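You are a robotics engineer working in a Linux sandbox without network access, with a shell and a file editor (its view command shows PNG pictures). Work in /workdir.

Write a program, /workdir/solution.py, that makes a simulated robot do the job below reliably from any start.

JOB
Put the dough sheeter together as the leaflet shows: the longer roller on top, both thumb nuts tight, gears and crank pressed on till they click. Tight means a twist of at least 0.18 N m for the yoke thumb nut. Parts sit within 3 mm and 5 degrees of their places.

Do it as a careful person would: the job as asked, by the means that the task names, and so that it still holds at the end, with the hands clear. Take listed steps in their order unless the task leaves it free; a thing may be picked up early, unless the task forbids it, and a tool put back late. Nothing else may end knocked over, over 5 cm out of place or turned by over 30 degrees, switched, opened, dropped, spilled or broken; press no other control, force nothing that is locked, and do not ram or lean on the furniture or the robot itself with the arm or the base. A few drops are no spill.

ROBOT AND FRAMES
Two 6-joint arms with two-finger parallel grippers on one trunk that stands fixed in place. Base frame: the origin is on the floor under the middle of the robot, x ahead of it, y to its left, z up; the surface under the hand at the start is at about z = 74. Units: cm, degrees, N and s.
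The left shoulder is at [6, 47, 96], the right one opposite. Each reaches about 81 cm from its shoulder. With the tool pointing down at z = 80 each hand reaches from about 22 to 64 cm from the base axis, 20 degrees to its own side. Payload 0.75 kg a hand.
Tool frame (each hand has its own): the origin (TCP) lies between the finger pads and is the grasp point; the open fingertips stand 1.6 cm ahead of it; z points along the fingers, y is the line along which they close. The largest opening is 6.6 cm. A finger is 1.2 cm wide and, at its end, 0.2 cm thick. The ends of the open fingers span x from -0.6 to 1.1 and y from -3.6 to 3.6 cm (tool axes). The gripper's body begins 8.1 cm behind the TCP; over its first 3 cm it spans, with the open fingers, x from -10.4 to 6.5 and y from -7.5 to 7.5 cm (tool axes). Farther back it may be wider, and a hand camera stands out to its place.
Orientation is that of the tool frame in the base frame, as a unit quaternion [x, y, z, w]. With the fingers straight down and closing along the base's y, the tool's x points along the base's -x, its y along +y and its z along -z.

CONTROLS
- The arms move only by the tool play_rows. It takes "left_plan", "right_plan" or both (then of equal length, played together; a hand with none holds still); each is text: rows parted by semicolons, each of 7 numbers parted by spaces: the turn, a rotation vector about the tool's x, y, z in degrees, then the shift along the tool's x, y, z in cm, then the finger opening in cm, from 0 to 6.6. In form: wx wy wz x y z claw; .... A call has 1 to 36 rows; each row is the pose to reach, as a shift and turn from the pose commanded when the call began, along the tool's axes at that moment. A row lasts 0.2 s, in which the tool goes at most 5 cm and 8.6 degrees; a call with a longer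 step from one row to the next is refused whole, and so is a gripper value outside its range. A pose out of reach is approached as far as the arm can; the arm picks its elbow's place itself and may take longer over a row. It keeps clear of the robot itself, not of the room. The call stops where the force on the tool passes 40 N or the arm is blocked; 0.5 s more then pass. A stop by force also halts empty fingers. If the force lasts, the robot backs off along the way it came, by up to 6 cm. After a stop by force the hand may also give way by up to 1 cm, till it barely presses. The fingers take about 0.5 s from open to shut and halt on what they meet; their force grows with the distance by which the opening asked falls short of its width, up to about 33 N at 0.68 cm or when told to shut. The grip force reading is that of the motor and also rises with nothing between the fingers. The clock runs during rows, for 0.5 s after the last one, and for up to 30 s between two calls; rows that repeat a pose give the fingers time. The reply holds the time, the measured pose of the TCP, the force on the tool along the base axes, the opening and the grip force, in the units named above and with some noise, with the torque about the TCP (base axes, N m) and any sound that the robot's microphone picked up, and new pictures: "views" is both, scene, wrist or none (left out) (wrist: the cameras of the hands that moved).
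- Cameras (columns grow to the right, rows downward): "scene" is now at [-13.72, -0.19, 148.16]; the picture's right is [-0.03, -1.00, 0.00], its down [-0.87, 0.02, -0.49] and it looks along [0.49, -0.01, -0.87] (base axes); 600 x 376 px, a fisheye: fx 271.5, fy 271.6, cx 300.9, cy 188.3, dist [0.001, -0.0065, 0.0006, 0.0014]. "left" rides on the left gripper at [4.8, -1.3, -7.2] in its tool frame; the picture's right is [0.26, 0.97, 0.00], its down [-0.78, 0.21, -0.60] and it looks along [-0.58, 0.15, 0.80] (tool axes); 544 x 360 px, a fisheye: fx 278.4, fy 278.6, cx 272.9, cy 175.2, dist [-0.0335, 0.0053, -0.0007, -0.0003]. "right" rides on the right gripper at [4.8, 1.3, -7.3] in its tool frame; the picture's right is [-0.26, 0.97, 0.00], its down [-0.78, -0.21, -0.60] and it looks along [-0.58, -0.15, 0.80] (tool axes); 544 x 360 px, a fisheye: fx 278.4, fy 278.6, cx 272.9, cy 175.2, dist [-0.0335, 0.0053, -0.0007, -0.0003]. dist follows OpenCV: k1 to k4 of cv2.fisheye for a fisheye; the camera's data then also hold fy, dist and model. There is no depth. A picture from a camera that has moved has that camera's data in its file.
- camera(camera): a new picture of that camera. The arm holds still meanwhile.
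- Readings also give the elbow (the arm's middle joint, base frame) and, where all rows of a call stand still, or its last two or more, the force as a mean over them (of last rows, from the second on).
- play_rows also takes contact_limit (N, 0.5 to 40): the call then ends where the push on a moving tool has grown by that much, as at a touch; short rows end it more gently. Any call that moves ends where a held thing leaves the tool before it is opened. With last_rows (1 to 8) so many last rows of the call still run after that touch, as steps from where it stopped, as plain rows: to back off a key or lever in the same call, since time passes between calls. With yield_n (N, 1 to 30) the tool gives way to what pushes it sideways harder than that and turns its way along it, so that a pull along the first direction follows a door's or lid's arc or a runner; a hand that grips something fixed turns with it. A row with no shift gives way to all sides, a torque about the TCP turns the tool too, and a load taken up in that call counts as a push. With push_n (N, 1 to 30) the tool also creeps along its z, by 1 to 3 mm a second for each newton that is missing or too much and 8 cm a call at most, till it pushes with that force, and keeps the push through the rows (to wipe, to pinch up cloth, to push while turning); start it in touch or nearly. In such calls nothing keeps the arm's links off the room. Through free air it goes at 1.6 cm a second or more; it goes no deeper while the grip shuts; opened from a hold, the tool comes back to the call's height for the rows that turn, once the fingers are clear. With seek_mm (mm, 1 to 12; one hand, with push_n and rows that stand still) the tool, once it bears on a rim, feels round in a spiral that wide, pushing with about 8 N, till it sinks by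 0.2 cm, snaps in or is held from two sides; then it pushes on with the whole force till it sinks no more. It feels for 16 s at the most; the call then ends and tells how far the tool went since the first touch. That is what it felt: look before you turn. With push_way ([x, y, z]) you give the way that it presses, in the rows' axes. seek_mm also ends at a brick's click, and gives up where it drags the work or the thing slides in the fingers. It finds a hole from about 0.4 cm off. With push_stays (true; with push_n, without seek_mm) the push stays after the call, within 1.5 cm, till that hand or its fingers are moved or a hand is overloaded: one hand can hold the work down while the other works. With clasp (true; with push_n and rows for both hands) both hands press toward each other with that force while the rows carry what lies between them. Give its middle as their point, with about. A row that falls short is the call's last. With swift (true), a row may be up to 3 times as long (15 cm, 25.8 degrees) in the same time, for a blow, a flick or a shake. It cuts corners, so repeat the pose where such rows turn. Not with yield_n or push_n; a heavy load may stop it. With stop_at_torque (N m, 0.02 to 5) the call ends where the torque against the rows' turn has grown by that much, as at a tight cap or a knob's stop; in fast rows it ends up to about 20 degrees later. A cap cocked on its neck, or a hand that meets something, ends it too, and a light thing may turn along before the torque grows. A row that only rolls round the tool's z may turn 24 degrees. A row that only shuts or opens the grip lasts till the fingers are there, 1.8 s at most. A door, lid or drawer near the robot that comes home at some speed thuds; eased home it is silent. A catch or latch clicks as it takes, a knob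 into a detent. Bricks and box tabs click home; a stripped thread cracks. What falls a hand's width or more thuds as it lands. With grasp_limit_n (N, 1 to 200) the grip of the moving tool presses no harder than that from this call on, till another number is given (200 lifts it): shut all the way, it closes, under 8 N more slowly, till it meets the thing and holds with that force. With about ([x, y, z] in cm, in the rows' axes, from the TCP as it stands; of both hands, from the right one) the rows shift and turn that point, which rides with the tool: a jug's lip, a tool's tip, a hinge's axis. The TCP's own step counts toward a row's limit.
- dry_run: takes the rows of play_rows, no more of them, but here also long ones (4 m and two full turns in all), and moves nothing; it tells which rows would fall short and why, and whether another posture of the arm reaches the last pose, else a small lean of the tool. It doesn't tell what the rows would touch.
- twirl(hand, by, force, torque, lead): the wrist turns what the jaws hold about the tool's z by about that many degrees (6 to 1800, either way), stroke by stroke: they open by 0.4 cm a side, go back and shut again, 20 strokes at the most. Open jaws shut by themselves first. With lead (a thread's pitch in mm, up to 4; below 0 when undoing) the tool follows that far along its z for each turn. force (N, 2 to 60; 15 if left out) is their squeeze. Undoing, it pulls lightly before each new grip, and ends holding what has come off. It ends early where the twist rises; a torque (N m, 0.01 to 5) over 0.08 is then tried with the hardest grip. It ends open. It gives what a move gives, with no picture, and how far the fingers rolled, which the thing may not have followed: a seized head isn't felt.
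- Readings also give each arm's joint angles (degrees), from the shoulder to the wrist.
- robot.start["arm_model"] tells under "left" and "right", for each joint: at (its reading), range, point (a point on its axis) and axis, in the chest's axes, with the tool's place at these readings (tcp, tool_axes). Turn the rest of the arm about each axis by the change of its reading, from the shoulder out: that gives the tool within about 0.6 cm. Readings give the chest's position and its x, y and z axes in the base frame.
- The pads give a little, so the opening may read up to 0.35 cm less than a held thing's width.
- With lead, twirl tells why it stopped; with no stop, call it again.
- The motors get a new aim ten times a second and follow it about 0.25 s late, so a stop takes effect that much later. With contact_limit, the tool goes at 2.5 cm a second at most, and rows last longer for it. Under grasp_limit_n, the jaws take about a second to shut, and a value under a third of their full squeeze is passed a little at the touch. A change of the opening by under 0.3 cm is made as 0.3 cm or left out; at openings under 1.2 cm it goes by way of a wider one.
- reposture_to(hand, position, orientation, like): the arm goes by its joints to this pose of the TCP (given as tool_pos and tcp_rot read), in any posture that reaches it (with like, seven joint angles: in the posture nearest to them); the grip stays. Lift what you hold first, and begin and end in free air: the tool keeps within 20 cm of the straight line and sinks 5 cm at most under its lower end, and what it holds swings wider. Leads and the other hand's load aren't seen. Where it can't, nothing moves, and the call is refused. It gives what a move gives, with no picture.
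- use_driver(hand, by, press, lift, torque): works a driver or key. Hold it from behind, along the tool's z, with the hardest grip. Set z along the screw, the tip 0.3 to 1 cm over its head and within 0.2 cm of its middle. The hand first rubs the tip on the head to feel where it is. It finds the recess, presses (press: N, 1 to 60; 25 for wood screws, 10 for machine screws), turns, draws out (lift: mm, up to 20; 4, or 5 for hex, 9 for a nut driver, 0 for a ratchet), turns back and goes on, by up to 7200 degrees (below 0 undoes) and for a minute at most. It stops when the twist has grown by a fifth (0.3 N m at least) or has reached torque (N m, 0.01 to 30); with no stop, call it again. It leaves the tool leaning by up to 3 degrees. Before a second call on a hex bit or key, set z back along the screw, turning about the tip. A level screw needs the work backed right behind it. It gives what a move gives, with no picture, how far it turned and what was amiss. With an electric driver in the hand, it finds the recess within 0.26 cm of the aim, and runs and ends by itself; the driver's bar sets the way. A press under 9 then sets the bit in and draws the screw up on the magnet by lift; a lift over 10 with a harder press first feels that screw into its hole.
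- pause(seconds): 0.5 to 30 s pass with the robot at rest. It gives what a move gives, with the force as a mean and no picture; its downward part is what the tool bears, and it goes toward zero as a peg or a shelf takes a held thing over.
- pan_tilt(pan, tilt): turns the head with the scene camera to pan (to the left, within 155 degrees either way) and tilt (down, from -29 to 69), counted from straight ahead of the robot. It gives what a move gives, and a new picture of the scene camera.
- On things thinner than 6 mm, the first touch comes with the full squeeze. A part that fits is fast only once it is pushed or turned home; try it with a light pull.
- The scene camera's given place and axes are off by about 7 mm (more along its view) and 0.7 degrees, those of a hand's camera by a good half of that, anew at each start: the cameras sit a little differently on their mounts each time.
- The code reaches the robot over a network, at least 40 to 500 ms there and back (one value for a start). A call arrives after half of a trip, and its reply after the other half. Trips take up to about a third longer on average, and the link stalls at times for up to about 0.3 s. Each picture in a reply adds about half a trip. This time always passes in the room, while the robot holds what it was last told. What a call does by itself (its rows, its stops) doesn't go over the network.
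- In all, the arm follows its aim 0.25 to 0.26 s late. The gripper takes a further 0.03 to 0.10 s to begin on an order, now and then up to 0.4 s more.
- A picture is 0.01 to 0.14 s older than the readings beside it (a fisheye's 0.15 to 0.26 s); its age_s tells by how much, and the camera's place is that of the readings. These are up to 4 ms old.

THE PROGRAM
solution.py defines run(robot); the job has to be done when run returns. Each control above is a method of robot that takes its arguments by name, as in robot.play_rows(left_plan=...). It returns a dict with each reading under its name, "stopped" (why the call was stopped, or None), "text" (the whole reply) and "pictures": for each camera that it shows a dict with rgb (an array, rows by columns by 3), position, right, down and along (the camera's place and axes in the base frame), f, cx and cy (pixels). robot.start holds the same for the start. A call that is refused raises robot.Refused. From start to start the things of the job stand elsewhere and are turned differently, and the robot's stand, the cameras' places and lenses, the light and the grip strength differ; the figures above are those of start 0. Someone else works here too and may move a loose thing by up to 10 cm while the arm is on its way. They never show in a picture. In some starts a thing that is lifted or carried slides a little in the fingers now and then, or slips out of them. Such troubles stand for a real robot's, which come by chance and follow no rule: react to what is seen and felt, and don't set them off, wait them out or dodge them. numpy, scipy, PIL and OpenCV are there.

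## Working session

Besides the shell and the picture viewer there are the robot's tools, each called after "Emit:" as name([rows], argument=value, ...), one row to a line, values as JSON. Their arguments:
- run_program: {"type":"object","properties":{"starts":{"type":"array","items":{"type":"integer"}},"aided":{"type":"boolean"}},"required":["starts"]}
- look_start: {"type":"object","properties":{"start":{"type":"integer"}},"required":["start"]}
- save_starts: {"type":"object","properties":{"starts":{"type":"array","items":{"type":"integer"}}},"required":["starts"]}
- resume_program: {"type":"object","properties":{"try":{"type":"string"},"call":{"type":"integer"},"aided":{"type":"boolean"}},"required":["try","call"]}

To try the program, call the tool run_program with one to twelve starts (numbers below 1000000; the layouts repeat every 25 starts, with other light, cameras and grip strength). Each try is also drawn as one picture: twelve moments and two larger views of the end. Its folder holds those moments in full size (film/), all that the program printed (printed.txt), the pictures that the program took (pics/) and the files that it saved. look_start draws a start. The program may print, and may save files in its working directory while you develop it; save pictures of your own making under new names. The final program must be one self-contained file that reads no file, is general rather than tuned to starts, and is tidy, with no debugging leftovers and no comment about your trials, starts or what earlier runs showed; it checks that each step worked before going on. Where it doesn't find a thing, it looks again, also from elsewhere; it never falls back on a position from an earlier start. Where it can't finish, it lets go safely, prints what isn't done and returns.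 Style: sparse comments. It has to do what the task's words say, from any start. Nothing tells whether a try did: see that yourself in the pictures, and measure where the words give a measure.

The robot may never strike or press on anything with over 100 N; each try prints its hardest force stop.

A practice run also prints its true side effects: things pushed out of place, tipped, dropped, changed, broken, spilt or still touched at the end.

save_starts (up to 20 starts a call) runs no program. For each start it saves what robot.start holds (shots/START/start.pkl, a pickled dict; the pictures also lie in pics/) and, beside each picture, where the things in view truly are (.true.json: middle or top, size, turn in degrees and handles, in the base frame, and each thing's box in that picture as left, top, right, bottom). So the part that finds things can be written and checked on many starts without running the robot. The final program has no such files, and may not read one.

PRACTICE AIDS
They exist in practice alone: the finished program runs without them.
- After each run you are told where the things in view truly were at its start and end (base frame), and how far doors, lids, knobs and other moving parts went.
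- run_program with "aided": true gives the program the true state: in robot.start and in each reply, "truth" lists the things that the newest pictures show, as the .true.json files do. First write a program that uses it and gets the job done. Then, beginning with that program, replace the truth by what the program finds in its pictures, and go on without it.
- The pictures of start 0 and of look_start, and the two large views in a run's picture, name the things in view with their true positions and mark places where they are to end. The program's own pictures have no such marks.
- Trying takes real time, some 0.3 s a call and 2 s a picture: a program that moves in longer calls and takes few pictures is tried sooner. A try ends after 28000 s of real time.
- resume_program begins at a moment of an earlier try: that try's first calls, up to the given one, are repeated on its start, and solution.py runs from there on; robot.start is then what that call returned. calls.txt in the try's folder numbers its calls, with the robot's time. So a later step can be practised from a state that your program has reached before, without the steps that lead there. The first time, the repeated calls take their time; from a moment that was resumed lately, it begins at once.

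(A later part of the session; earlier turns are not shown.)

```bash
cd /workdir; cat src/40_arm.py src/50_room.py src/55_calib.py
```

```text
# ---------------------------------------------------------------- the arms

OPEN = 6.6
PARKED = np.array([-5, -35, 122, 0, 80, 0.0])
# How far the joints give to weight (degrees per N m) and to friction (degrees, and more per N m).
SAG = np.array([0, 0.135, 0.15, 0.5, 0.3, 0])
STICK = np.array([0.13, 0.35, 0.25, 0.17, 0.2, 0.25])
STICK_LOADED = np.array([0, 0.05, 0.06, 0, 0, 0])
GIVE = np.array([0.97, 0.15, 0.2, 0.75, 0.5, 2])
SCATTER = np.array([0.05, 0.12, 0.15, 0.12, 0.12, 0.15])


class Stopped(Setback):
    pass


class Arm:
    """One arm. Its readings are off by constant joint offsets, which the calibration finds."""

    def __init__(self, robot, hand, side):
        self.robot, self.hand, self.side = robot, hand, side
        self.nominal = Chain(side, shift(robot.start['chest position']) @ shift([6, -47 * side, 0]))
        self.chain = self.nominal
        self.offsets = np.zeros(6)
        axes = [[-0.2562 * side, 0.9666, 0], [-0.776, -0.2057 * side, -0.5962], [-0.5762, -0.1528 * side, 0.8029]]
        self.design_mount = self.mount = twist(untwist(rigid(np.transpose(axes), [4.84, 1.27 * side, -7.26])))
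        self.opening, self.load = OPEN, 0.0
        self.learned = np.zeros((2, 6))
        self.finger_shapes, self.sounds = {}, []
        self.note(robot.start)
        self.aim, self.lost = None, True

    def note(self, reply):
        """Takes in a reply; the joint angles are sharpened with the other rounded readings."""
        self.reply = reply
        self.sounds += re.findall(r'^heard: (.*)', reply.get('text', ''), re.M)
        q = np.delete(np.array(self.reading('joint angles'), float), 2)
        tool = self.nominal.tool(q)
        turn = Rotation.from_quat(self.reading('tcp_rot')) * Rotation.from_matrix(tool[:3, :3]).inv()
        miss = np.r_[self.reading('tool_pos') - tool[:3, 3], turn.as_rotvec(degrees=True)]
        noise = np.repeat([0.012, 0.05], 3)
        A = self.nominal.jacobian(q) / noise[:, None]
        self.read = q + np.linalg.solve(A.T @ A + np.eye(6) / 0.035 ** 2, A.T @ (miss / noise))

    def reading(self, name):
        return np.array(self.reply[f'{self.hand}_{name}'])

    @property
    def q(self):
        return self.read + self.offsets

    @property
    def tool(self):
        return self.chain.tool(self.q)

    @property
    def width(self):
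        return float(self.reading('width'))

    def fingers(self):
        gap = round(self.width, 2)
        if gap not in self.finger_shapes:
            self.finger_shapes = {gap: fingers_shape(gap)}
        return self.finger_shapes[gap]

    def look(self):
        picture = self.robot.camera(camera=self.hand)['pictures'][self.hand]
        return View(picture, self.tool @ self.mount, [(self.fingers(), self.tool)])

    def lead(self, q, way):
        """How far the aim has to run ahead of joints that move one way (+1 or -1)."""
        torques = self.chain.weight_torques(q, self.load)
        return (way * (STICK + STICK_LOADED * np.abs(torques)) - SAG * torques
                + np.where(way > 0, self.learned[1], self.learned[0]))

    def slack_aim(self):
        """The aim that leaves the arm where it stands, with no pull on its friction."""
        return self.read + (self.lead(self.q, np.ones(6)) + self.lead(self.q, -np.ones(6))) / 2

    def resume(self):
        """Gives the arm a known aim, where it stands. It has to be in free air."""
        aim = self.slack_aim()
        T = self.nominal.tool(aim)
        self.note(self.robot.reposture_to(
            hand=self.hand, position=T[:3, 3].tolist(), like=np.insert(aim, 2, 0).tolist(),
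            orientation=Rotation.from_matrix(T[:3, :3]).as_quat().tolist()))
        self.aim, self.lost = aim, False

    def send(self, steps, **options):
        """Plays poses relative to the present aim."""
        rows = ';'.join(' '.join(f'{v:.4f}' for v in (*d[3:], *d[:3], self.opening)) for d in untwist(steps))
        self.note(self.robot.play_rows(**{f'{self.hand}_plan': rows}, **options))
        return self.reply['stopped']

    def play(self, aims, **options):
        """Plays aims for the joints, with more rows between those that lie too far apart."""
        aims = np.vstack([self.aim, aims])
        T = self.nominal.tool(aims)
        d = untwist(inverse(T[:-1]) @ T[1:])
        turns = np.abs(np.diff(aims, axis=0))
        parts = np.where(turns[:, :5].any(1), np.maximum(norm(d[:, :3], axis=1) / 4.7, norm(d[:, 3:], axis=1) / 8.2), turns[:, 5] / 23)
        rows = np.vstack([np.linspace(a, b, int(n) + 2)[1:] for a, b, n in zip(aims, aims[1:], parts)])
        for batch in np.array_split(rows, -(-len(rows) // 36)):
            stopped = self.send(inverse(self.nominal.tool(self.aim)) @ self.nominal.tool(batch), **options)
            self.aim = self.read.copy() if stopped else batch[-1]
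            if stopped:
                self.lost = True
                raise Stopped(f'the {self.hand} arm stopped: {stopped}')

    def follow(self, path, pace=3.5, rest=0, extra=0.0, **options):
        """Follows joint angles at pace (cm a row), with the aim led by what weight and friction take."""
        path = np.vstack([self.q, path])
        T = self.chain.tool(path)
        d = untwist(inverse(T[:-1]) @ T[1:])
        cost = np.max([norm(d[:, :3], axis=1), norm(d[:, 3:], axis=1) / 2.1, np.abs(np.diff(path, axis=0)).max(1) / 3], 0)
        clock = np.r_[0, np.cumsum(cost / pace + 1e-9)]
        rows = int(clock[-1] + min(clock[-1], 1.5)) + 1
        speed = np.minimum(1, (np.minimum(np.arange(rows), np.arange(rows)[::-1]) + 1) / 2.5)
        times = np.r_[0, np.cumsum(speed)] / speed.sum() * clock[-1]
        path = np.column_stack([np.interp(times, clock, angles) for angles in path.T])
        leads = self.lead(path, 1), self.lead(path, -1)
        lead, anchor, way, aims = self.aim - self.read, path[0], np.zeros(6), []
        for k in range(1, len(path)):
            moves = np.abs(path[k] - anchor) > 0.03
            way = np.where(moves, np.sign(path[k] - anchor), way)
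            anchor = np.where(moves, path[k], anchor)
            wanted = np.where(moves, np.where(way > 0, leads[0][k], leads[1][k]) + extra, lead)
            if k == 1 and np.abs(wanted - lead).max() > 0.5:
                aims.append(path[0] - self.offsets + lead + 0.75 * (wanted - lead))
            lead = wanted
            aims.append(anchor - self.offsets + lead)
        self.play(aims + aims[-1:] * rest, **options)
        return way

    def learn(self, goal, way):
        miss = np.clip(goal - self.q, -0.5, 0.5)
        self.learned += 0.2 * miss * [way < 0, way > 0]

    def settle(self, goal, tolerance, axes=np.eye(3), point=TIP, tries=6):
        """Nudges joints until a point of the tool is within tolerance (shift and turn, along axes) of its goal."""
        extra = np.zeros((2, 6))
        for _ in range(tries):
            tool = self.tool
            turn = untwist(goal @ inverse(tool))[3:]
            miss = np.r_[(carry(goal, point) - carry(tool, point)) @ axes, turn @ axes] / tolerance
            if np.abs(miss).max() < 1:
                return True
            J = self.chain.jacobian(self.q)
            J = np.r_[axes.T @ (J[:3] + np.radians(np.cross(J[3:].T, tool[:3, :3] @ point)).T), axes.T @ J[3:]]
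            J /= np.asarray(tolerance)[:, None]
            choices = []
            for used in lattice(*[[0, 1]] * 6)[1:]:
                A = J * used
                step = np.linalg.solve(A.T @ A + 0.3 * np.eye(6), A.T @ miss)
                step[np.abs(step) < 0.035] = 0
                noise = ((J * SCATTER * (step != 0)) ** 2).sum()
                choices.append((((J @ step - miss) ** 2).sum() + 0.3 * noise + 1e3 * (not step.any()), step))
            step = min(choices, key=lambda choice: choice[0])[1]
            wanted = self.q + step
            way = self.follow([wanted], extra=np.where(step > 0, extra[1], extra[0]))
            extra += np.clip(wanted - self.q, -0.6, 0.6) * [way < 0, way > 0]
        return False

    def slide(self, goal, pace=1.5, **options):
        """Moves the tool straight to a pose."""
        path = self.chain.joints(glide(self.tool, goal))
        if slack(path).min() < -4 or np.abs(np.diff(np.vstack([self.q, path]), axis=0)).max() > 25:
            raise Setback(f'the {self.hand} arm cannot go straight there')
        return path[-1], self.follow(path, pace, **options)

    def push(self, force, at):
        """Presses from where the arm stands with a force (N, base axes) through a point. Returns the force felt."""
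        J = self.chain.jacobian(self.q)
        moment = np.cross(at - self.tool[:3, 3], force) / 100
        aim = self.slack_aim() + GIVE * (np.degrees(J[:3]).T @ force / 100 + J[3:].T @ moment)
        self.play([(self.aim + aim) / 2, aim, aim, aim])
        return -self.reading('mean force')

    def heard(self, *words):
        return any(word in sound for sound in self.sounds for word in words)

    def grip(self, opening, force=200):
        self.opening = float(np.clip(opening, 0, OPEN))
        if self.send(np.array([EYE]), grasp_limit_n=force):
            self.aim, self.lost = self.read.copy(), True


# ---------------------------------------------------------------- keeping clear

TABLE = 74.0
CLUTTER = 4.6


@dataclass
class Bulk:
    """A box, or a cylinder along its z."""
    pose: np.ndarray
    half: np.ndarray
    round: bool = False

    def at(self, T):
        return Bulk(T @ self.pose, self.half, self.round)


def crate(xs, ys, zs):
    ends = np.array([xs, ys, zs], float)
    return Bulk(shift(ends.mean(1)), np.abs(ends[:, 1] - ends[:, 0]) / 2)


def rod(radius, a, b):
    a, b = np.asarray(a, float), np.asarray(b, float)
    along = unit(b - a)
    across = unit(np.cross(along, X if abs(along[0]) < 0.9 else Y))
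    return Bulk(rigid(np.column_stack([across, np.cross(along, across), along]), (a + b) / 2),
                np.array([radius, 1e3, norm(b - a) / 2]), True)


def frame_bulk():
    bulk = [crate((-6, 6), (-10, 10), (0, 1.7)), crate((-4, -3.2), (-6.6, 6.6), (0, 4.3)),
            crate((0, 7.05), (-6.6, 6.6), (-0.4, 0)).at(shift([3.2, 0, 8.9]) @ spin(Y, -14))]
    for s in SIDES:
        ys = (s * 6.6, s * 8.2)
        bulk += [crate((-4, 4), ys, (0, SLOT_FLOOR))] + [crate((t * 1.25, t * 4), ys, (0, POST_TOP)) for t in SIDES]
        bulk += [rod(0.3, (x, s * CHEEK, 14), (x, s * CHEEK, top)) for x, top in ((-STUD, STUD_TOP), (STUD, 15.8))]
    return bulk


def skin(corners, step):
    """Points on the faces of a solid, given by its corners as block() orders them."""
    c = np.reshape(corners, (2, 2, 2, 3))
    counts = [int(norm(np.diff(c, axis=k), axis=-1).max() / step) + 2 for k in range(3)]
    t = lattice(*[np.linspace(0, 1, n) for n in counts])
    t = t[((t == 0) | (t == 1)).any(1)]
    u, v, w = (np.c_[1 - t[:, k], t[:, k]] for k in range(3))
    return np.einsum('ni,nj,nk,ijkc->nc', u, v, w, c)


class Body:
    """Small balls on the hand and on what it holds, in tool axes, grouped for a quick first test."""

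    def __init__(self, opening, held=None):
        balls = [(skin(block(*size), 1.0), 0.45) for size in (
            ((-1.9, 1.9), (-7.5, 7.5), (-10.2, -7.4)), ((4.3, 6.4), (-2.1, 2.1), (-9, -7.3)),
            ((1.9, 4.3), (-1.3, 1.3), (-8.9, -8.2)), ((-10.6, -5.8), (-2.2, 2.2), (-14, -9)),
            ((-5.8, 2.4), (-2, 2), (-14, -10)), ((-3.3, 2.6), (-3.8, 3.8), (-17.5, -12.5)),
            ((-2.8, 2.9), (opening / 2 + 0.8, opening / 2 + 2.7), (-7.4, -4.2)),
            ((-2.8, 2.9), (-opening / 2 - 2.7, -opening / 2 - 0.8), (-7.4, -4.2)))]
        for side in SIDES:
            blade = finger_solids(opening, side)[0].reshape(3, 4, 3)
            for levels, step, radius in ((blade[:2], 0.4, 0.03), (blade[1:], 0.7, 0.2)):
                balls.append((skin(np.stack(levels, 1), step), radius))
        if held is not None:
            balls.append((held, 0.1))
        balls = np.vstack([np.c_[points, np.full(len(points), radius)] for points, radius in balls])
        groups = [balls]
        while len(groups) < 96:
            group = groups.pop(int(np.argmax([len(g) * np.ptp(g[:, :3], axis=0).max() for g in groups])))
            order = group[:, np.ptp(group[:, :3], axis=0).argmax()].argsort()
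            groups += np.array_split(group[order], 2)
        most = max(map(len, groups))
        self.balls = np.array([np.resize(g, (most, 4)) for g in groups])
        self.centres = self.balls[..., :3].mean(1)
        self.radii = (norm(self.balls[..., :3] - self.centres[:, None], axis=2) + self.balls[..., 3]).max(1)


@functools.lru_cache(maxsize=None)
def hand_body(opening):
    return Body(opening)


class Obstacles:
    def __init__(self, bulk):
        self.back = inverse(np.array([b.pose for b in bulk]))
        self.half = np.array([b.half for b in bulk])
        self.round = np.array([b.round for b in bulk])

    def distance(self, points, which):
        """From points (n, m, 3) to the n bulks named by which."""
        p = np.abs(carry(self.back[which], points))
        p[..., 0] = np.where(self.round[which, None], np.hypot(p[..., 0], p[..., 1]), p[..., 0])
        p -= self.half[which, None]
        return norm(np.maximum(p, 0), axis=-1) + np.minimum(p.max(-1), 0)

    def nearest(self, points):
        """From each point to the nearest bulk."""
        flat, every = points.reshape(1, -1, 3), np.arange(len(self.half))
        chunks = np.array_split(flat, flat.shape[1] * len(every) // 200000 + 1, axis=1)
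        return np.concatenate([self.distance(chunk, every).min(0) for chunk in chunks]).reshape(points.shape[:-1])

    def hand_gap(self, body, tools, enough):
        gaps = np.full(len(tools), float(enough))
        for first in range(0, len(tools), 32):
            T = tools[first:first + 32]
            every = np.arange(len(self.half))
            near = every[self.distance(carry(T, -6 * Z)[None], every).min(1) < 24 + enough]
            centres = carry(T, body.centres).reshape(1, -1, 3)
            rough = self.distance(centres, near).reshape(len(near), len(T), len(body.radii)) - body.radii
            sure = (rough + 2 * body.radii).min((0, 2), initial=enough)
            which, k, group = np.nonzero(rough < sure[:, None])
            balls = body.balls[group]
            fine = self.distance(carry(T[k], balls[..., :3]), near[which]) - balls[..., 3]
            np.minimum.at(gaps, first + k, fine.min(1))
        return gaps

    def gap(self, chain, body, q, enough=3.0):
        """The least distance of hand, wrist and forearm to anything, for each posture."""
        _, _, elbow, *_, tool = chain.links(np.reshape(q, (-1, 6)))
        spine = carry(elbow, np.linspace(0, FOREARM, 9)[:, None] * Z)
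        return np.minimum(self.nearest(spine).min(1) - 4.2, self.hand_gap(body, tool, enough))


def arm_bulk(arm):
    _, upper, elbow, wrist, *_, tool = arm.chain.links(arm.q)
    return [rod(5, upper[:3, 3], elbow[:3, 3]), rod(5, elbow[:3, 3], carry(wrist, np.zeros(3))),
            crate((-11, 7), (-8, 8), (-25, 3)).at(tool)]


def joint_line(a, b):
    return np.linspace(a, b, int((np.abs(b - a) / [1.5, 1.5, 2, 4, 4, 7]).max()) + 2)


def find_route(chain, body, obstacles, start, goal, margin, rng):
    """Joint angles from start to goal through free air, with the gap at each."""
    ends = obstacles.gap(chain, body, [start, goal], margin + 2)
    places = chain.tool([start, goal])[:, :3, 3]
    if ends[1] < 0:
        raise Setback('there is no room for the hand')

    def leg(a, b):
        path = joint_line(a, b)
        away = norm(chain.tool(path)[:, None, :3, 3] - places, axis=2)
        needed = np.minimum(margin, (ends - 0.15 + 0.25 * away).min(1))
        if (obstacles.gap(chain, body, path[::4], margin) < needed[::4]).any():
            return None
        gaps = obstacles.gap(chain, body, path, margin + 2)
        return (path, gaps) if (gaps >= needed).all() else None

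    nodes, legs = np.array([start, goal]), {}
    for wide in (0, 0.3, 0.6, 1, 1.5):
        if wide:
            share = np.clip(rng.uniform(-0.25, 1.25, (40, 1)), 0, 1)
            q = start + share * (goal - start)
            lift = wide * (rng.uniform(0, 25, (40, 1)) * Z + rng.normal(0, 5, (40, 3)))
            q = np.where(rng.random((40, 1)) < 0.5, chain.joints(shift(lift) @ chain.tool(q)),
                         q + wide * (rng.normal(0, 12, (40, 6)) - 20 * np.eye(6)[1]))
            q = q[slack(q) > 0]
            nodes = np.vstack([nodes, q[obstacles.gap(chain, body, q, margin) >= margin]]) if len(q) else nodes
        cost = travel(nodes[:, None], nodes[None]) + 0.3
        for (i, j), found in legs.items():
            cost[i, j] = np.inf if found is None else cost[i, j]
        for _ in range(40):
            ahead = cost[:, 1].copy()
            ahead[1] = 0
            for _ in range(3):
                ahead = np.minimum(ahead, (cost + ahead).min(1))
            if not np.isfinite(ahead[0]):
                break
            stops = [0]
            while stops[-1] != 1:
                stops.append(int((cost[stops[-1]] + ahead).argmin()))
            for pair in zip(stops, stops[1:]):
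                if pair not in legs:
                    legs[pair] = leg(*nodes[list(pair)])
                if legs[pair] is None:
                    cost[pair] = np.inf
                    break
            else:
                return [np.concatenate(part) for part in zip(*(legs[pair] for pair in zip(stops, stops[1:])))]
    raise Setback('there is no free way for the arm')


# ---------------------------------------------------------------- calibration

FRAME_MIDDLE = shift(9 * Z)


def whitener(information, floor):
    """Scales a pose error to unit spread, given a fit's information and the least spread to expect."""
    covariance = 2 * np.linalg.inv(information + 1e-2 * np.eye(6)) + np.diag(np.repeat(floor, 3) ** 2)
    return np.linalg.inv(np.linalg.cholesky(covariance))


class Calibration:
    """Finds the frame's place and each arm's joint offsets, camera mount and footing from the hand cameras."""

    ARM_SPREAD = np.r_[1.2, 0.6, 0.6, 3, 3, 4, 0.35, 0.35, 0.7, 0.3, 0.3, 0.3, 0.1, 0.1, 0.1, 0.25, 0.25, 0.01]

    def __init__(self, arms, frame):
        self.arms, self.first_guess, self.frame = arms, frame, frame
        self.spread = np.r_[1.5, 1.5, 0.1, 2.5, np.tile(self.ARM_SPREAD, 2)]
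        self.x = np.zeros(len(self.spread))
        self.sightings = {arm: [] for arm in arms}
        self.mounts = {}

    def frame_of(self, x):
        return self.first_guess @ shift(x[:3]) @ spin(Z, x[3])

    def arm_of(self, x, arm):
        offsets, mount, base = x[4:].reshape(2, 3, 6)[self.arms.index(arm)]
        return offsets, arm.design_mount @ twist(mount), Chain(arm.side, arm.nominal.base @ twist(base))

    def seen_from(self, x, arm, reads):
        offsets, mount, chain = self.arm_of(x, arm)
        return inverse(chain.tool(reads + offsets) @ mount) @ self.frame_of(x) @ FRAME_MIDDLE

    def misses(self, x, arm):
        if not self.sightings[arm]:
            return np.zeros((0, 6))
        reads, seen, weights = map(np.array, zip(*self.sightings[arm]))
        return np.einsum('nij,nj->ni', weights, untwist(inverse(seen) @ self.seen_from(x, arm, reads)))

    def residuals(self, x):
        parts = [x / self.spread] + [self.misses(x, arm).ravel() for arm in self.arms]
        for arm, (fingers, weight) in self.mounts.items():
            parts.append(weight @ untwist(inverse(fingers) @ inverse(self.arm_of(x, arm)[1])))
        return np.concatenate(parts)

    def solve(self):
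        for loss in ('soft_l1', 'cauchy'):
            found = least_squares(self.residuals, self.x, x_scale=self.spread, loss=loss, f_scale=3, max_nfev=25, ftol=1e-4)
            self.x = found.x
        self.information = found.jac.T @ found.jac
        self.frame = self.frame_of(self.x)
        for arm in self.arms:
            arm.offsets, arm.mount, arm.chain = self.arm_of(self.x, arm)

    def agreeing(self, arm):
        return int((norm(self.misses(self.x, arm), axis=1) < 6).sum())

    def see_fingers(self, arm, views):
        """In the mean of many pictures only the fingers stay sharp."""
        view = views[0].copy(arm.design_mount, np.mean([v.rgb for v in views], 0).astype(np.uint8))
        shape, steps = arm.fingers(), np.arange(-1.5, 1.51, 0.15)
        moves = shift(lattice(steps[3:-3], steps[3:-3], steps) @ arm.design_mount[:3, :3].T)
        fit = max((fit_edges([view], shape, T, np.repeat([0.3, 0.4], 3), T, reaches=(6, 4, 3, 2))
                   for T in rank_moves(view, shape, EYE, moves, spread=7)), key=lambda fit: fit.support)
        if fit.quality > 0.45:
            self.mounts[arm] = inverse(view.pose) @ fit.pose, whitener(fit.information, [0.015, 0.05])
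            arm.mount = inverse(self.mounts[arm][0])

    def see_frame(self, arm, read, view, shape, others=(), wide=False):
        guesses = [self.frame]
        if wide:
            turns = np.arange(-10, 10.1, 0.8)
            moves = view.pose @ twist(lattice([0], [0], [0], turns, turns, [-5, -2.5, 0, 2.5, 5])) @ inverse(view.pose)
            guesses = rank_moves(view, shape, self.frame, moves, others)
        fit = max((fit_edges([view], shape, T, np.repeat([1.5, 4] if wide else [0.2, 0.5], 3), T @ FRAME_MIDDLE, others,
                             (7, 5, 3, 2) if wide else (3, 2)) for T in guesses), key=lambda fit: fit.support)
        if fit.quality > 0.5 and fit.support > 80:
            self.sightings[arm].append((read, inverse(view.pose) @ fit.pose @ FRAME_MIDDLE,
                                        whitener(fit.information, [0.025, 0.07])))
        return fit

    def most_telling(self, arm, postures, count):
        """Picks postures whose pictures of the frame would fix the unknowns best, at little travel."""
        reads = postures - arm.offsets
        now = inverse(self.seen_from(self.x, arm, reads))
        A = np.stack([untwist(now @ self.seen_from(self.x + 1e-3 * step, arm, reads)) * 1e3
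                      for step in np.diag(self.spread)], -1) / np.repeat([0.05, 0.2], 3)[:, None]
        information, last, chosen = np.eye(len(self.x)), arm.q, []
        for _ in range(count):
            gain = np.linalg.slogdet(np.eye(6) + A @ np.linalg.inv(information) @ A.transpose(0, 2, 1))[1]
            i = (gain - 0.35 * travel(last, postures)).argmax()
            information, last = information + A[i].T @ A[i], postures[i]
            chosen.append(last)
        return min(itertools.permutations(chosen),
                   key=lambda order: travel(np.array((arm.q,) + order[:-1]), np.array(order)).sum())
```

```bash
cd /workdir; cat src/60_kinds.py src/70_cell.py
```

```text
# ---------------------------------------------------------------- the parts

SPARE = 0.7
MAKESHIFT = 14
TILTS = np.arange(-60, 61, 7.5)
LEANING = (TILTS / 30) ** 2


def grip_poses(point, closing, toward, tilts, slant=0.5):
    """Tool poses with the fingertips at a point, tilted about the line that they close along."""
    upright = rigid(np.column_stack([np.cross(closing, toward), closing, toward]), point)
    back = shift(-slant * np.abs(np.sin(np.radians(tilts)))[:, None] * toward)
    return back @ upright @ spin(Y, tilts) @ shift(-TIP)


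def turns_about(axis, step):
    return spin(axis, np.arange(0, 360, step))


def products(a, b):
    return (a[:, None] @ b[None]).reshape(-1, 4, 4)


def flips(height):
    return np.array([EYE, shift(height * Z) @ spin(X, 180)])


@dataclass
class Grips:
    """Tool poses in a part's axes, with the part's width between the fingers and a cost for each."""
    tools: np.ndarray
    widths: np.ndarray
    costs: np.ndarray

    def __post_init__(self):
        self.widths, self.costs = (np.broadcast_to(a, self.tools.shape[:-2]) for a in (self.widths, self.costs))

    def __getitem__(self, i):
        return Grips(self.tools[i], self.widths[i], self.costs[i])

    def __add__(self, other):
        return Grips(*map(np.concatenate, zip(vars(self).values(), vars(other).values())))

    def __len__(self):
        return len(self.tools)

    def gaps(self, obstacles, pose, spare, enough):
        gaps = np.zeros(len(self))
        for width in np.unique(self.widths):
            same = self.widths == width
            gaps[same] = obstacles.hand_gap(hand_body(round(width + spare, 1)), pose @ self.tools[same], enough)
        return gaps


NO_GRIPS = Grips(np.zeros((0, 4, 4)), 0, 0)


class Kind:
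    """What parts of one kind have in common.

    turns are the moves that leave a part the same to the fingers, rests the ways it can lie on the table.
    """

    def __init__(self, name, colour, shape, bulk, turns, rests, grips=(), weight=0.03):
        self.name, self.colour, self.shape, self.bulk, self.turns, self.weight = name, colour, shape, bulk, turns, weight
        self.solid = Obstacles(bulk)
        self.outline = shape.points[::max(1, len(shape.points) // 400)]
        corners = np.vstack(shape.solids)
        self.rests = [shift(-np.r_[carry(T, shape.centre)[:2], carry(T, corners)[:, 2].min()]) @ T for T in rests]
        grips = sum(grips, NO_GRIPS)
        self.grips = grips[grips.gaps(self.solid, EYE, 0.5, 0.1) > 0.05]

    def makeshift_grips(self, tools):
        """Those of any tool poses that would hold the part, centred on it, and dearer the less square they are."""
        line = np.arange(-3.2, 3.21, 0.08)
        points = carry(tools, TIP - 0.2 * Z + line[:, None] * Y)
        inside = self.solid.nearest(points) < 0
        ends = np.c_[inside.argmax(1), len(line) - 1 - inside[:, ::-1].argmax(1)]
        touches = np.take_along_axis(points, ends[..., None], 1)
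        normals = unit(np.stack([self.solid.nearest(touches + 0.2 * a) - self.solid.nearest(touches - 0.2 * a)
                                 for a in np.eye(3)], -1))
        slant = angle_between(normals * [[-1], [1]], tools[:, None, :3, 1]).max(1)
        tools = tools @ shift(line[ends].mean(1)[:, None] * Y)
        x, y, z = np.moveaxis(carry(inverse(tools), self.outline[::2]) - TIP, -1, 0)
        widths = 2 * np.where((z < 0.1) & (np.abs(x) < 0.7 - 0.35 * z), np.abs(y) + 0.1 * z, 0).max(1)
        grips = Grips(tools, np.ceil(4 * widths) / 4, MAKESHIFT + slant / 2.5 + norm(touches.mean(1) - self.shape.centre, axis=1))
        return grips[inside.any(1) & (slant < 47) & (widths > 0.3) & (widths < OPEN - SPARE - 0.25)]


HALF_TURNS = turns_about(Z, 180)


def bearing_kind(name, colour, height, top, bottom, level):
    grips = [Grips(grip_poses(level * Z, X, -Z, TILTS), 2.3, LEANING)]
    grips += [Grips(grip_poses(height / 2 * Z, closing, -Z, np.arange(45, 316, 15), 0) @ shift(height / 5 * Z), width, 5)
              for closing, width in ((X, 2.3), (Y, 3.6))]
    bulk = [crate((-1.15, 1.15), (-1.2, 1.2), (0, height))] + [crate((s * 0.87, s * 1.15), (-1.8, 1.8), (0, height)) for s in SIDES]
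    same = top == bottom
    return Kind(name, colour, bearing_shape(height, top, bottom), bulk,
                products(HALF_TURNS, flips(height)) if same else HALF_TURNS,
                [EYE, spin(Y, 90), spin(X, 90)] + [spin(X, 180)] * (not same), grips)


def roller_kind(name, end):
    grips = [Grips(grip_poses([-deep, 0, along], s * Y, -X, TILTS[2:-2], 0), 3.6, LEANING[2:-2] + along ** 2 + 6 * (0.6 - deep))
             for s in SIDES for along in (-1.5, 0, 1.5) for deep in (0.3, 0.6)]
    bulk = [rod(1.8, -BARREL * Z, BARREL * Z), rod(0.6, -JOURNAL * Z, end * Z)]
    return Kind(name, 'steel', roller_shape(end), bulk, turns_about(Z, 7.5), [spin(X, 90)], grips, weight=0.3)


def yoke_kind():
    grips = [Grips(grip_poses([0, y, 0.22], X, -Z, TILTS), 1.8, LEANING + abs(y)) for y in (0, -1.5, 1.5)]
    grips += [Grips(grip_poses(0.5 * (Z - X), s * Z, -X, TILTS[::2]), 1.0, 4) for s in SIDES]
    return Kind('yoke', 'green', yoke_shape(), [crate((-0.9, 0.9), (-4, 4), (0, 1))], products(HALF_TURNS, flips(1)),
                [EYE, spin(Y, 90)], grips)


def nut_kind():
    grips = [Grips(grip_poses(0.25 * Z, X, -Z, TILTS, 0.4), 2.5, LEANING),
             Grips(grip_poses(0.6 * Z - 0.4 * X, Z, -X, TILTS[8:9]), 1.2, 4)]
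    return Kind('thumb nut', 'brass', nut_shape(), [rod(1.26, (0, 0, 0), 1.2 * Z)], products(turns_about(Z, 15), flips(1.2)),
                [EYE, spin(X, 90)], grips)


def gear_kind(name, colour):
    grips = [Grips(grip_poses(1.2 * Z, X, -Z, TILTS), 2.06, LEANING / 2),
             Grips(grip_poses(1.7 * Z, X, -Z, np.array([-100, -90, -75, 75, 90, 100]), 0) @ shift(0.4 * Z), 2.06, 4),
             Grips(grip_poses(0.45 * Z, X, -Z, np.arange(-180, 180, 15), 0) @ shift(0.25 * Z), 4.3, 8)]
    return Kind(name, colour, gear_shape(), [rod(2.17, (0, 0, 0), 0.95 * Z), rod(1.03, 0.95 * Z, 2.2 * Z)],
                turns_about(Z, 12), [EYE, spin(X, 180), spin(X, 132), spin(X, 90)], grips)


def crank_kind():
    steep = np.arange(0, 91, 7.5)
    grips = [Grips(grip_poses([0, 0.3 * t, level], s * X, -Z, -s * t * steep), 2.1, 8 * (level - 0.65) + (steep / 60) ** 2)
             for s in SIDES for t in SIDES for level in (0.65, 0.85)]
    grips += [Grips(grip_poses([3, 0.55 * t, 0.25], s * Z, t * Y, TILTS), 0.5, 7 + LEANING) for s in SIDES for t in SIDES]
    grips += [Grips(grip_poses([6, 0, 2], s * X, -Z, np.arange(-105, 106, 15), 0) @ shift(0.45 * Z), 1.88, 9) for s in SIDES]
    bulk = [rod(1.06, (0, 0, 0), 1.4 * Z), crate((0, 6.9), (-0.75, 0.75), (0, 0.5)), rod(0.95, (6, 0, 0.5), (6, 0, 6))]
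    return Kind('crank', 'wood', crank_shape(), bulk, EYE[None],
                [spin(X, 90) @ spin(Z, -1), spin(X, -90) @ spin(Z, 1), EYE], grips, weight=0.07)


def make_kinds():
    rest = rest_shape()
    kinds = [bearing_kind('bottom bearing', 'brass', 1.4, 1, 0, 0.25), bearing_kind('middle bearing', 'white', 3.7, 1, 1, 2.15),
             bearing_kind('top bearing', 'black', 3.4, 0, 1, 2.15), roller_kind('lower roller', 10.75),
             roller_kind('upper roller', 12.25), yoke_kind(), nut_kind(), gear_kind('white gear', 'white'),
             gear_kind('red gear', 'red'), crank_kind(),
             Kind('roller rest', 'wood', rest, [crate(*np.c_[s.min(0), s.max(0)]) for s in rest.solids], HALF_TURNS, [EYE])]
    return {kind.name: kind for kind in kinds}


@dataclass(eq=False)
class Part:
    kind: Kind
    pose: np.ndarray
    grasp: np.ndarray = None
    seat: 'Seat' = None

    @property
    def centre(self):
        return carry(self.pose, self.kind.shape.centre)


@dataclass(eq=False)
class Catch:
    """A rim on which a part may snag, so far short of its seat.

    The part passes it leaning by a twist, and feels for the way by swaying; both are in the frame's axes.
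    """
    distance: float
    sways: np.ndarray
    lean: np.ndarray = 0


@dataclass(eq=False)
class Seat:
    """Where a part belongs, in the frame's axes.

    It goes in along way, is guided for the last depth cm and is let go at one of the shorts.
    """
    name: str
    kind: Kind
    pose: np.ndarray
    way: np.ndarray
    depth: float
    catches: list
    shorts: tuple = (0,)
    turns: np.ndarray = None

    def short_by(self, distance):
        return shift(-np.asarray(distance, float)[..., None] * self.way) @ self.pose


def make_seats(kinds):
    """In the leaflet's order."""
    x, y, z, roll, pitch, yaw = np.eye(6)

    def pair(name, place, level, top, last=None, **more):
        return [Seat(f'{word} {name}', kinds[name], shift([place, s * CHEEK, level]) @ spin(Z, 90), -Z, top - level,
                     [Catch(top - level, np.array([x, y, 6 * yaw]))] + ([last(s)] if last else []), **more)
                for word, s in (('left', 1), ('right', -1))]

    def barrel_end(side):
        return Catch(1.7, np.array([0.5 * x, y, 6 * roll]), side * (0.25 * y + 1.5 * roll))

    def pin(side):
        return Catch(1.0, np.array([x, 0.5 * y + np.degrees(0.5 / STUD) * yaw, 0 * x]))

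    def roller(name, level):
        return [Seat(name, kinds[name], shift(level * Z) @ spin(X, 90), -Z, POST_TOP + 1.8 - level,
                     [Catch(1.7, np.array([0.5 * x, y, 3 * yaw]))])]

    def on_shaft(name, place, level, depth, *catches, **more):
        return [Seat(name, kinds[name], shift([0, place, level]) @ spin(X, 90), Y, depth,
                     [Catch(depth, np.array([x, z, 6 * pitch])), *catches], **more)]

    teeth = Catch(0.95, np.array([45 * pitch, 0.5 * z, 0.5 * x]))
    drops = tuple(np.arange(0, 3.6, 0.35))
    return (pair('bottom bearing', 0, SLOT_FLOOR, POST_TOP, shorts=drops) + roller('lower roller', LOWER_AXIS)
            + pair('middle bearing', 0, LOWER_AXIS, POST_TOP, barrel_end) + roller('upper roller', UPPER_AXIS)
            + pair('top bearing', 0, UPPER_AXIS, POST_TOP, barrel_end)
            + pair('yoke', 0, POST_TOP, STUD_TOP, pin) + pair('thumb nut', -STUD, POST_TOP + 1, STUD_TOP)
            + on_shaft('white gear', -JOURNAL, LOWER_AXIS, 2.0) + on_shaft('red gear', -JOURNAL, UPPER_AXIS, 3.5, teeth)
            + on_shaft('crank', -JOURNAL - 2.2, UPPER_AXIS, 1.3, turns=turns_about(Z, 15)))


# ---------------------------------------------------------------- the workplace

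class Workplace:
    """The two arms, and what is known of the table they work at."""

    def __init__(self, robot):
        self.robot = robot
        self.arms = [Arm(robot, 'left', -1), Arm(robot, 'right', 1)]
        self.rng = np.random.default_rng(0)
        self.frame_shape = frame_shape()
        self.calibration = None
        self.leaflet = None
        self.parts = []
        self.held = {}

    @property
    def frame(self):
        return self.calibration.frame

    def other(self, arm):
        return self.arms[1 - self.arms.index(arm)]

    def furniture(self):
        """What never moves: the table, the robot's own plate and pedestals, the frame and the leaflet."""
        bulk = [crate((-50, 150), (-150, 150), (0, TABLE)), crate((-30, 17.5), (-65, 65), (77, 83.4))]
        bulk += [rod(9, carry(a.nominal.base, -13 * Z), carry(a.nominal.base, 4 * Z)) for a in self.arms]
        if self.calibration is None:
            return bulk + [crate((20, 150), (-150, 150), (0, TABLE + 18))]
        return bulk + [b.at(self.frame) for b in frame_bulk()] + self.leaflet

    def seen_clear(self, spots):
        return np.ones(len(spots), bool)

    def standing(self, but=()):
        return [part for part in self.parts if part not in but and part not in self.held.values()]

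    def bulk(self, but=(), table=True):
        return self.furniture()[not table:] + [b.at(part.pose) for part in self.standing(but) for b in part.kind.bulk]

    def obstacles(self, but=(), table=True):
        return Obstacles(self.bulk(but, table))

    def traffic(self, arm, floor=TABLE + CLUTTER):
        """What a travelling arm keeps away from: also the other arm, and whatever may lie on the table."""
        return Obstacles(self.bulk() + [crate((18, 150), (-150, 150), (0, floor))] + arm_bulk(self.other(arm)))

    def scenery(self, but=()):
        return [(self.frame_shape, self.frame)] + [(part.kind.shape, part.pose) for part in self.standing(but)]

    def move(self, arm, goal, margin=2.0, rest=0):
        """Takes the arm through free air to a posture."""
        if arm.lost:
            arm.resume()
        body = hand_body(round(arm.opening, 1))
        if arm in self.held:
            part = self.held[arm]
            body = Body(arm.width, carry(part.grasp, part.kind.outline))
        lowest = carry(arm.chain.tool([arm.q, goal]), body.balls[..., :3].reshape(-1, 3))[..., 2].min()
        obstacles = self.traffic(arm, min(TABLE + CLUTTER, lowest - 1))
        path, gaps = find_route(arm.chain, body, obstacles, arm.q, goal, margin, self.rng)
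        way = arm.follow(path, np.clip(1.2 * gaps, 1.2, 4.2), rest)
        arm.learn(goal, way)

    def park(self, arm):
        if np.abs(arm.q - PARKED)[:5].max() > 8:
            self.move(arm, np.r_[PARKED[:5], np.clip(arm.q[5], -100, 100)])

    def viewpoints(self, arm, targets, distances, lowest=40, margin=2.5):
        """Random free postures whose camera looks at the targets from at least that many degrees above."""
        n = len(targets)
        camera = (shift(targets) @ spin(Z, self.rng.uniform(0, 360, n)) @ spin(Y, 180 - self.rng.uniform(0, 90 - lowest, n))
                  @ spin(Z, self.rng.uniform(0, 360, n)) @ shift(-self.rng.uniform(*distances, (n, 1)) * Z))
        q = arm.chain.joints(camera @ spin(X, -8) @ inverse(arm.mount))
        q = q[(slack(q) > 8) & (np.abs(q[:, 3]) < 100)][:300]
        return q[self.traffic(arm).gap(arm.chain, hand_body(OPEN), q, margin) >= margin] if len(q) else q

    def find_frame(self, view):
        red, green, _ = np.moveaxis(cv2.GaussianBlur(view.rgb, (0, 0), 1).astype(np.float32), 2, 0)
        greenness = np.clip(10 * (green - red) / (green + red + 10) - 1, -1, 1) * (green - red > 6)
        on = np.vstack([lattice([-5.5, -4.7], np.linspace(-8, 8, 7), [1.2]), lattice([-5, -2, 1], [-9.3, 9.3], [1.2]),
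                        lattice([-STUD, STUD], [-CHEEK, CHEEK], [3, 6, 9, 12, 14])])
        off = np.vstack([lattice([-7.5], np.linspace(-9, 9, 7), [0]), lattice([-5, -2, 1], [-11.5, 11.5], [0]),
                         lattice([5, 8], [-4, 0, 4], [9.7])])
        places = shift(lattice(np.arange(26, 70), np.arange(-30, 31), [TABLE]))
        best = -np.inf, None
        for yaw in range(-30, 31, 5):
            T = places @ spin(Z, yaw)
            scores = (view.lookup(greenness, view.pixels(carry(T, on))).mean(1)
                      - view.lookup(greenness, view.pixels(carry(T, off))).mean(1))
            best = max(best, (scores.max(), T[scores.argmax()]), key=lambda pair: pair[0])
        if best[0] < 0.5:
            return None
        return fit_edges([view], self.frame_shape, best[1], [1, 1, 0, 0, 0, 5], reaches=(3, 2)).pose

    def calibrate(self, arm):
        """Looks at the frame from many postures. Returns the pictures, with their readings."""
        taken = []
        for count in (7, 4, 4):
            targets = carry(self.frame, 8 * Z) + self.rng.normal(0, 1.5, (4000, 3))
            postures = self.viewpoints(arm, targets, (21, 30), lowest=25, margin=4.5)
            new = []
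            for q in self.calibration.most_telling(arm, postures, count):
                self.move(arm, q, margin=4.5, rest=2)
                new.append((arm.read, arm.look()))
            taken += new
            self.calibration.see_fingers(arm, [view for _, view in taken])
            for read, view in new:
                self.repose(arm, read, view)
                self.calibration.see_frame(arm, read, view, self.frame_shape, wide=True)
                view.cache.clear()
            self.calibration.solve()
            if arm in self.calibration.mounts and self.calibration.agreeing(arm) >= 6:
                return taken
        raise Setback(f'the {arm.hand} arm could not be calibrated')

    @staticmethod
    def repose(arm, read, view):
        tool = arm.chain.tool(read + arm.offsets)
        view.pose, view.screens = tool @ arm.mount, [(view.screens[0][0], tool)]
```

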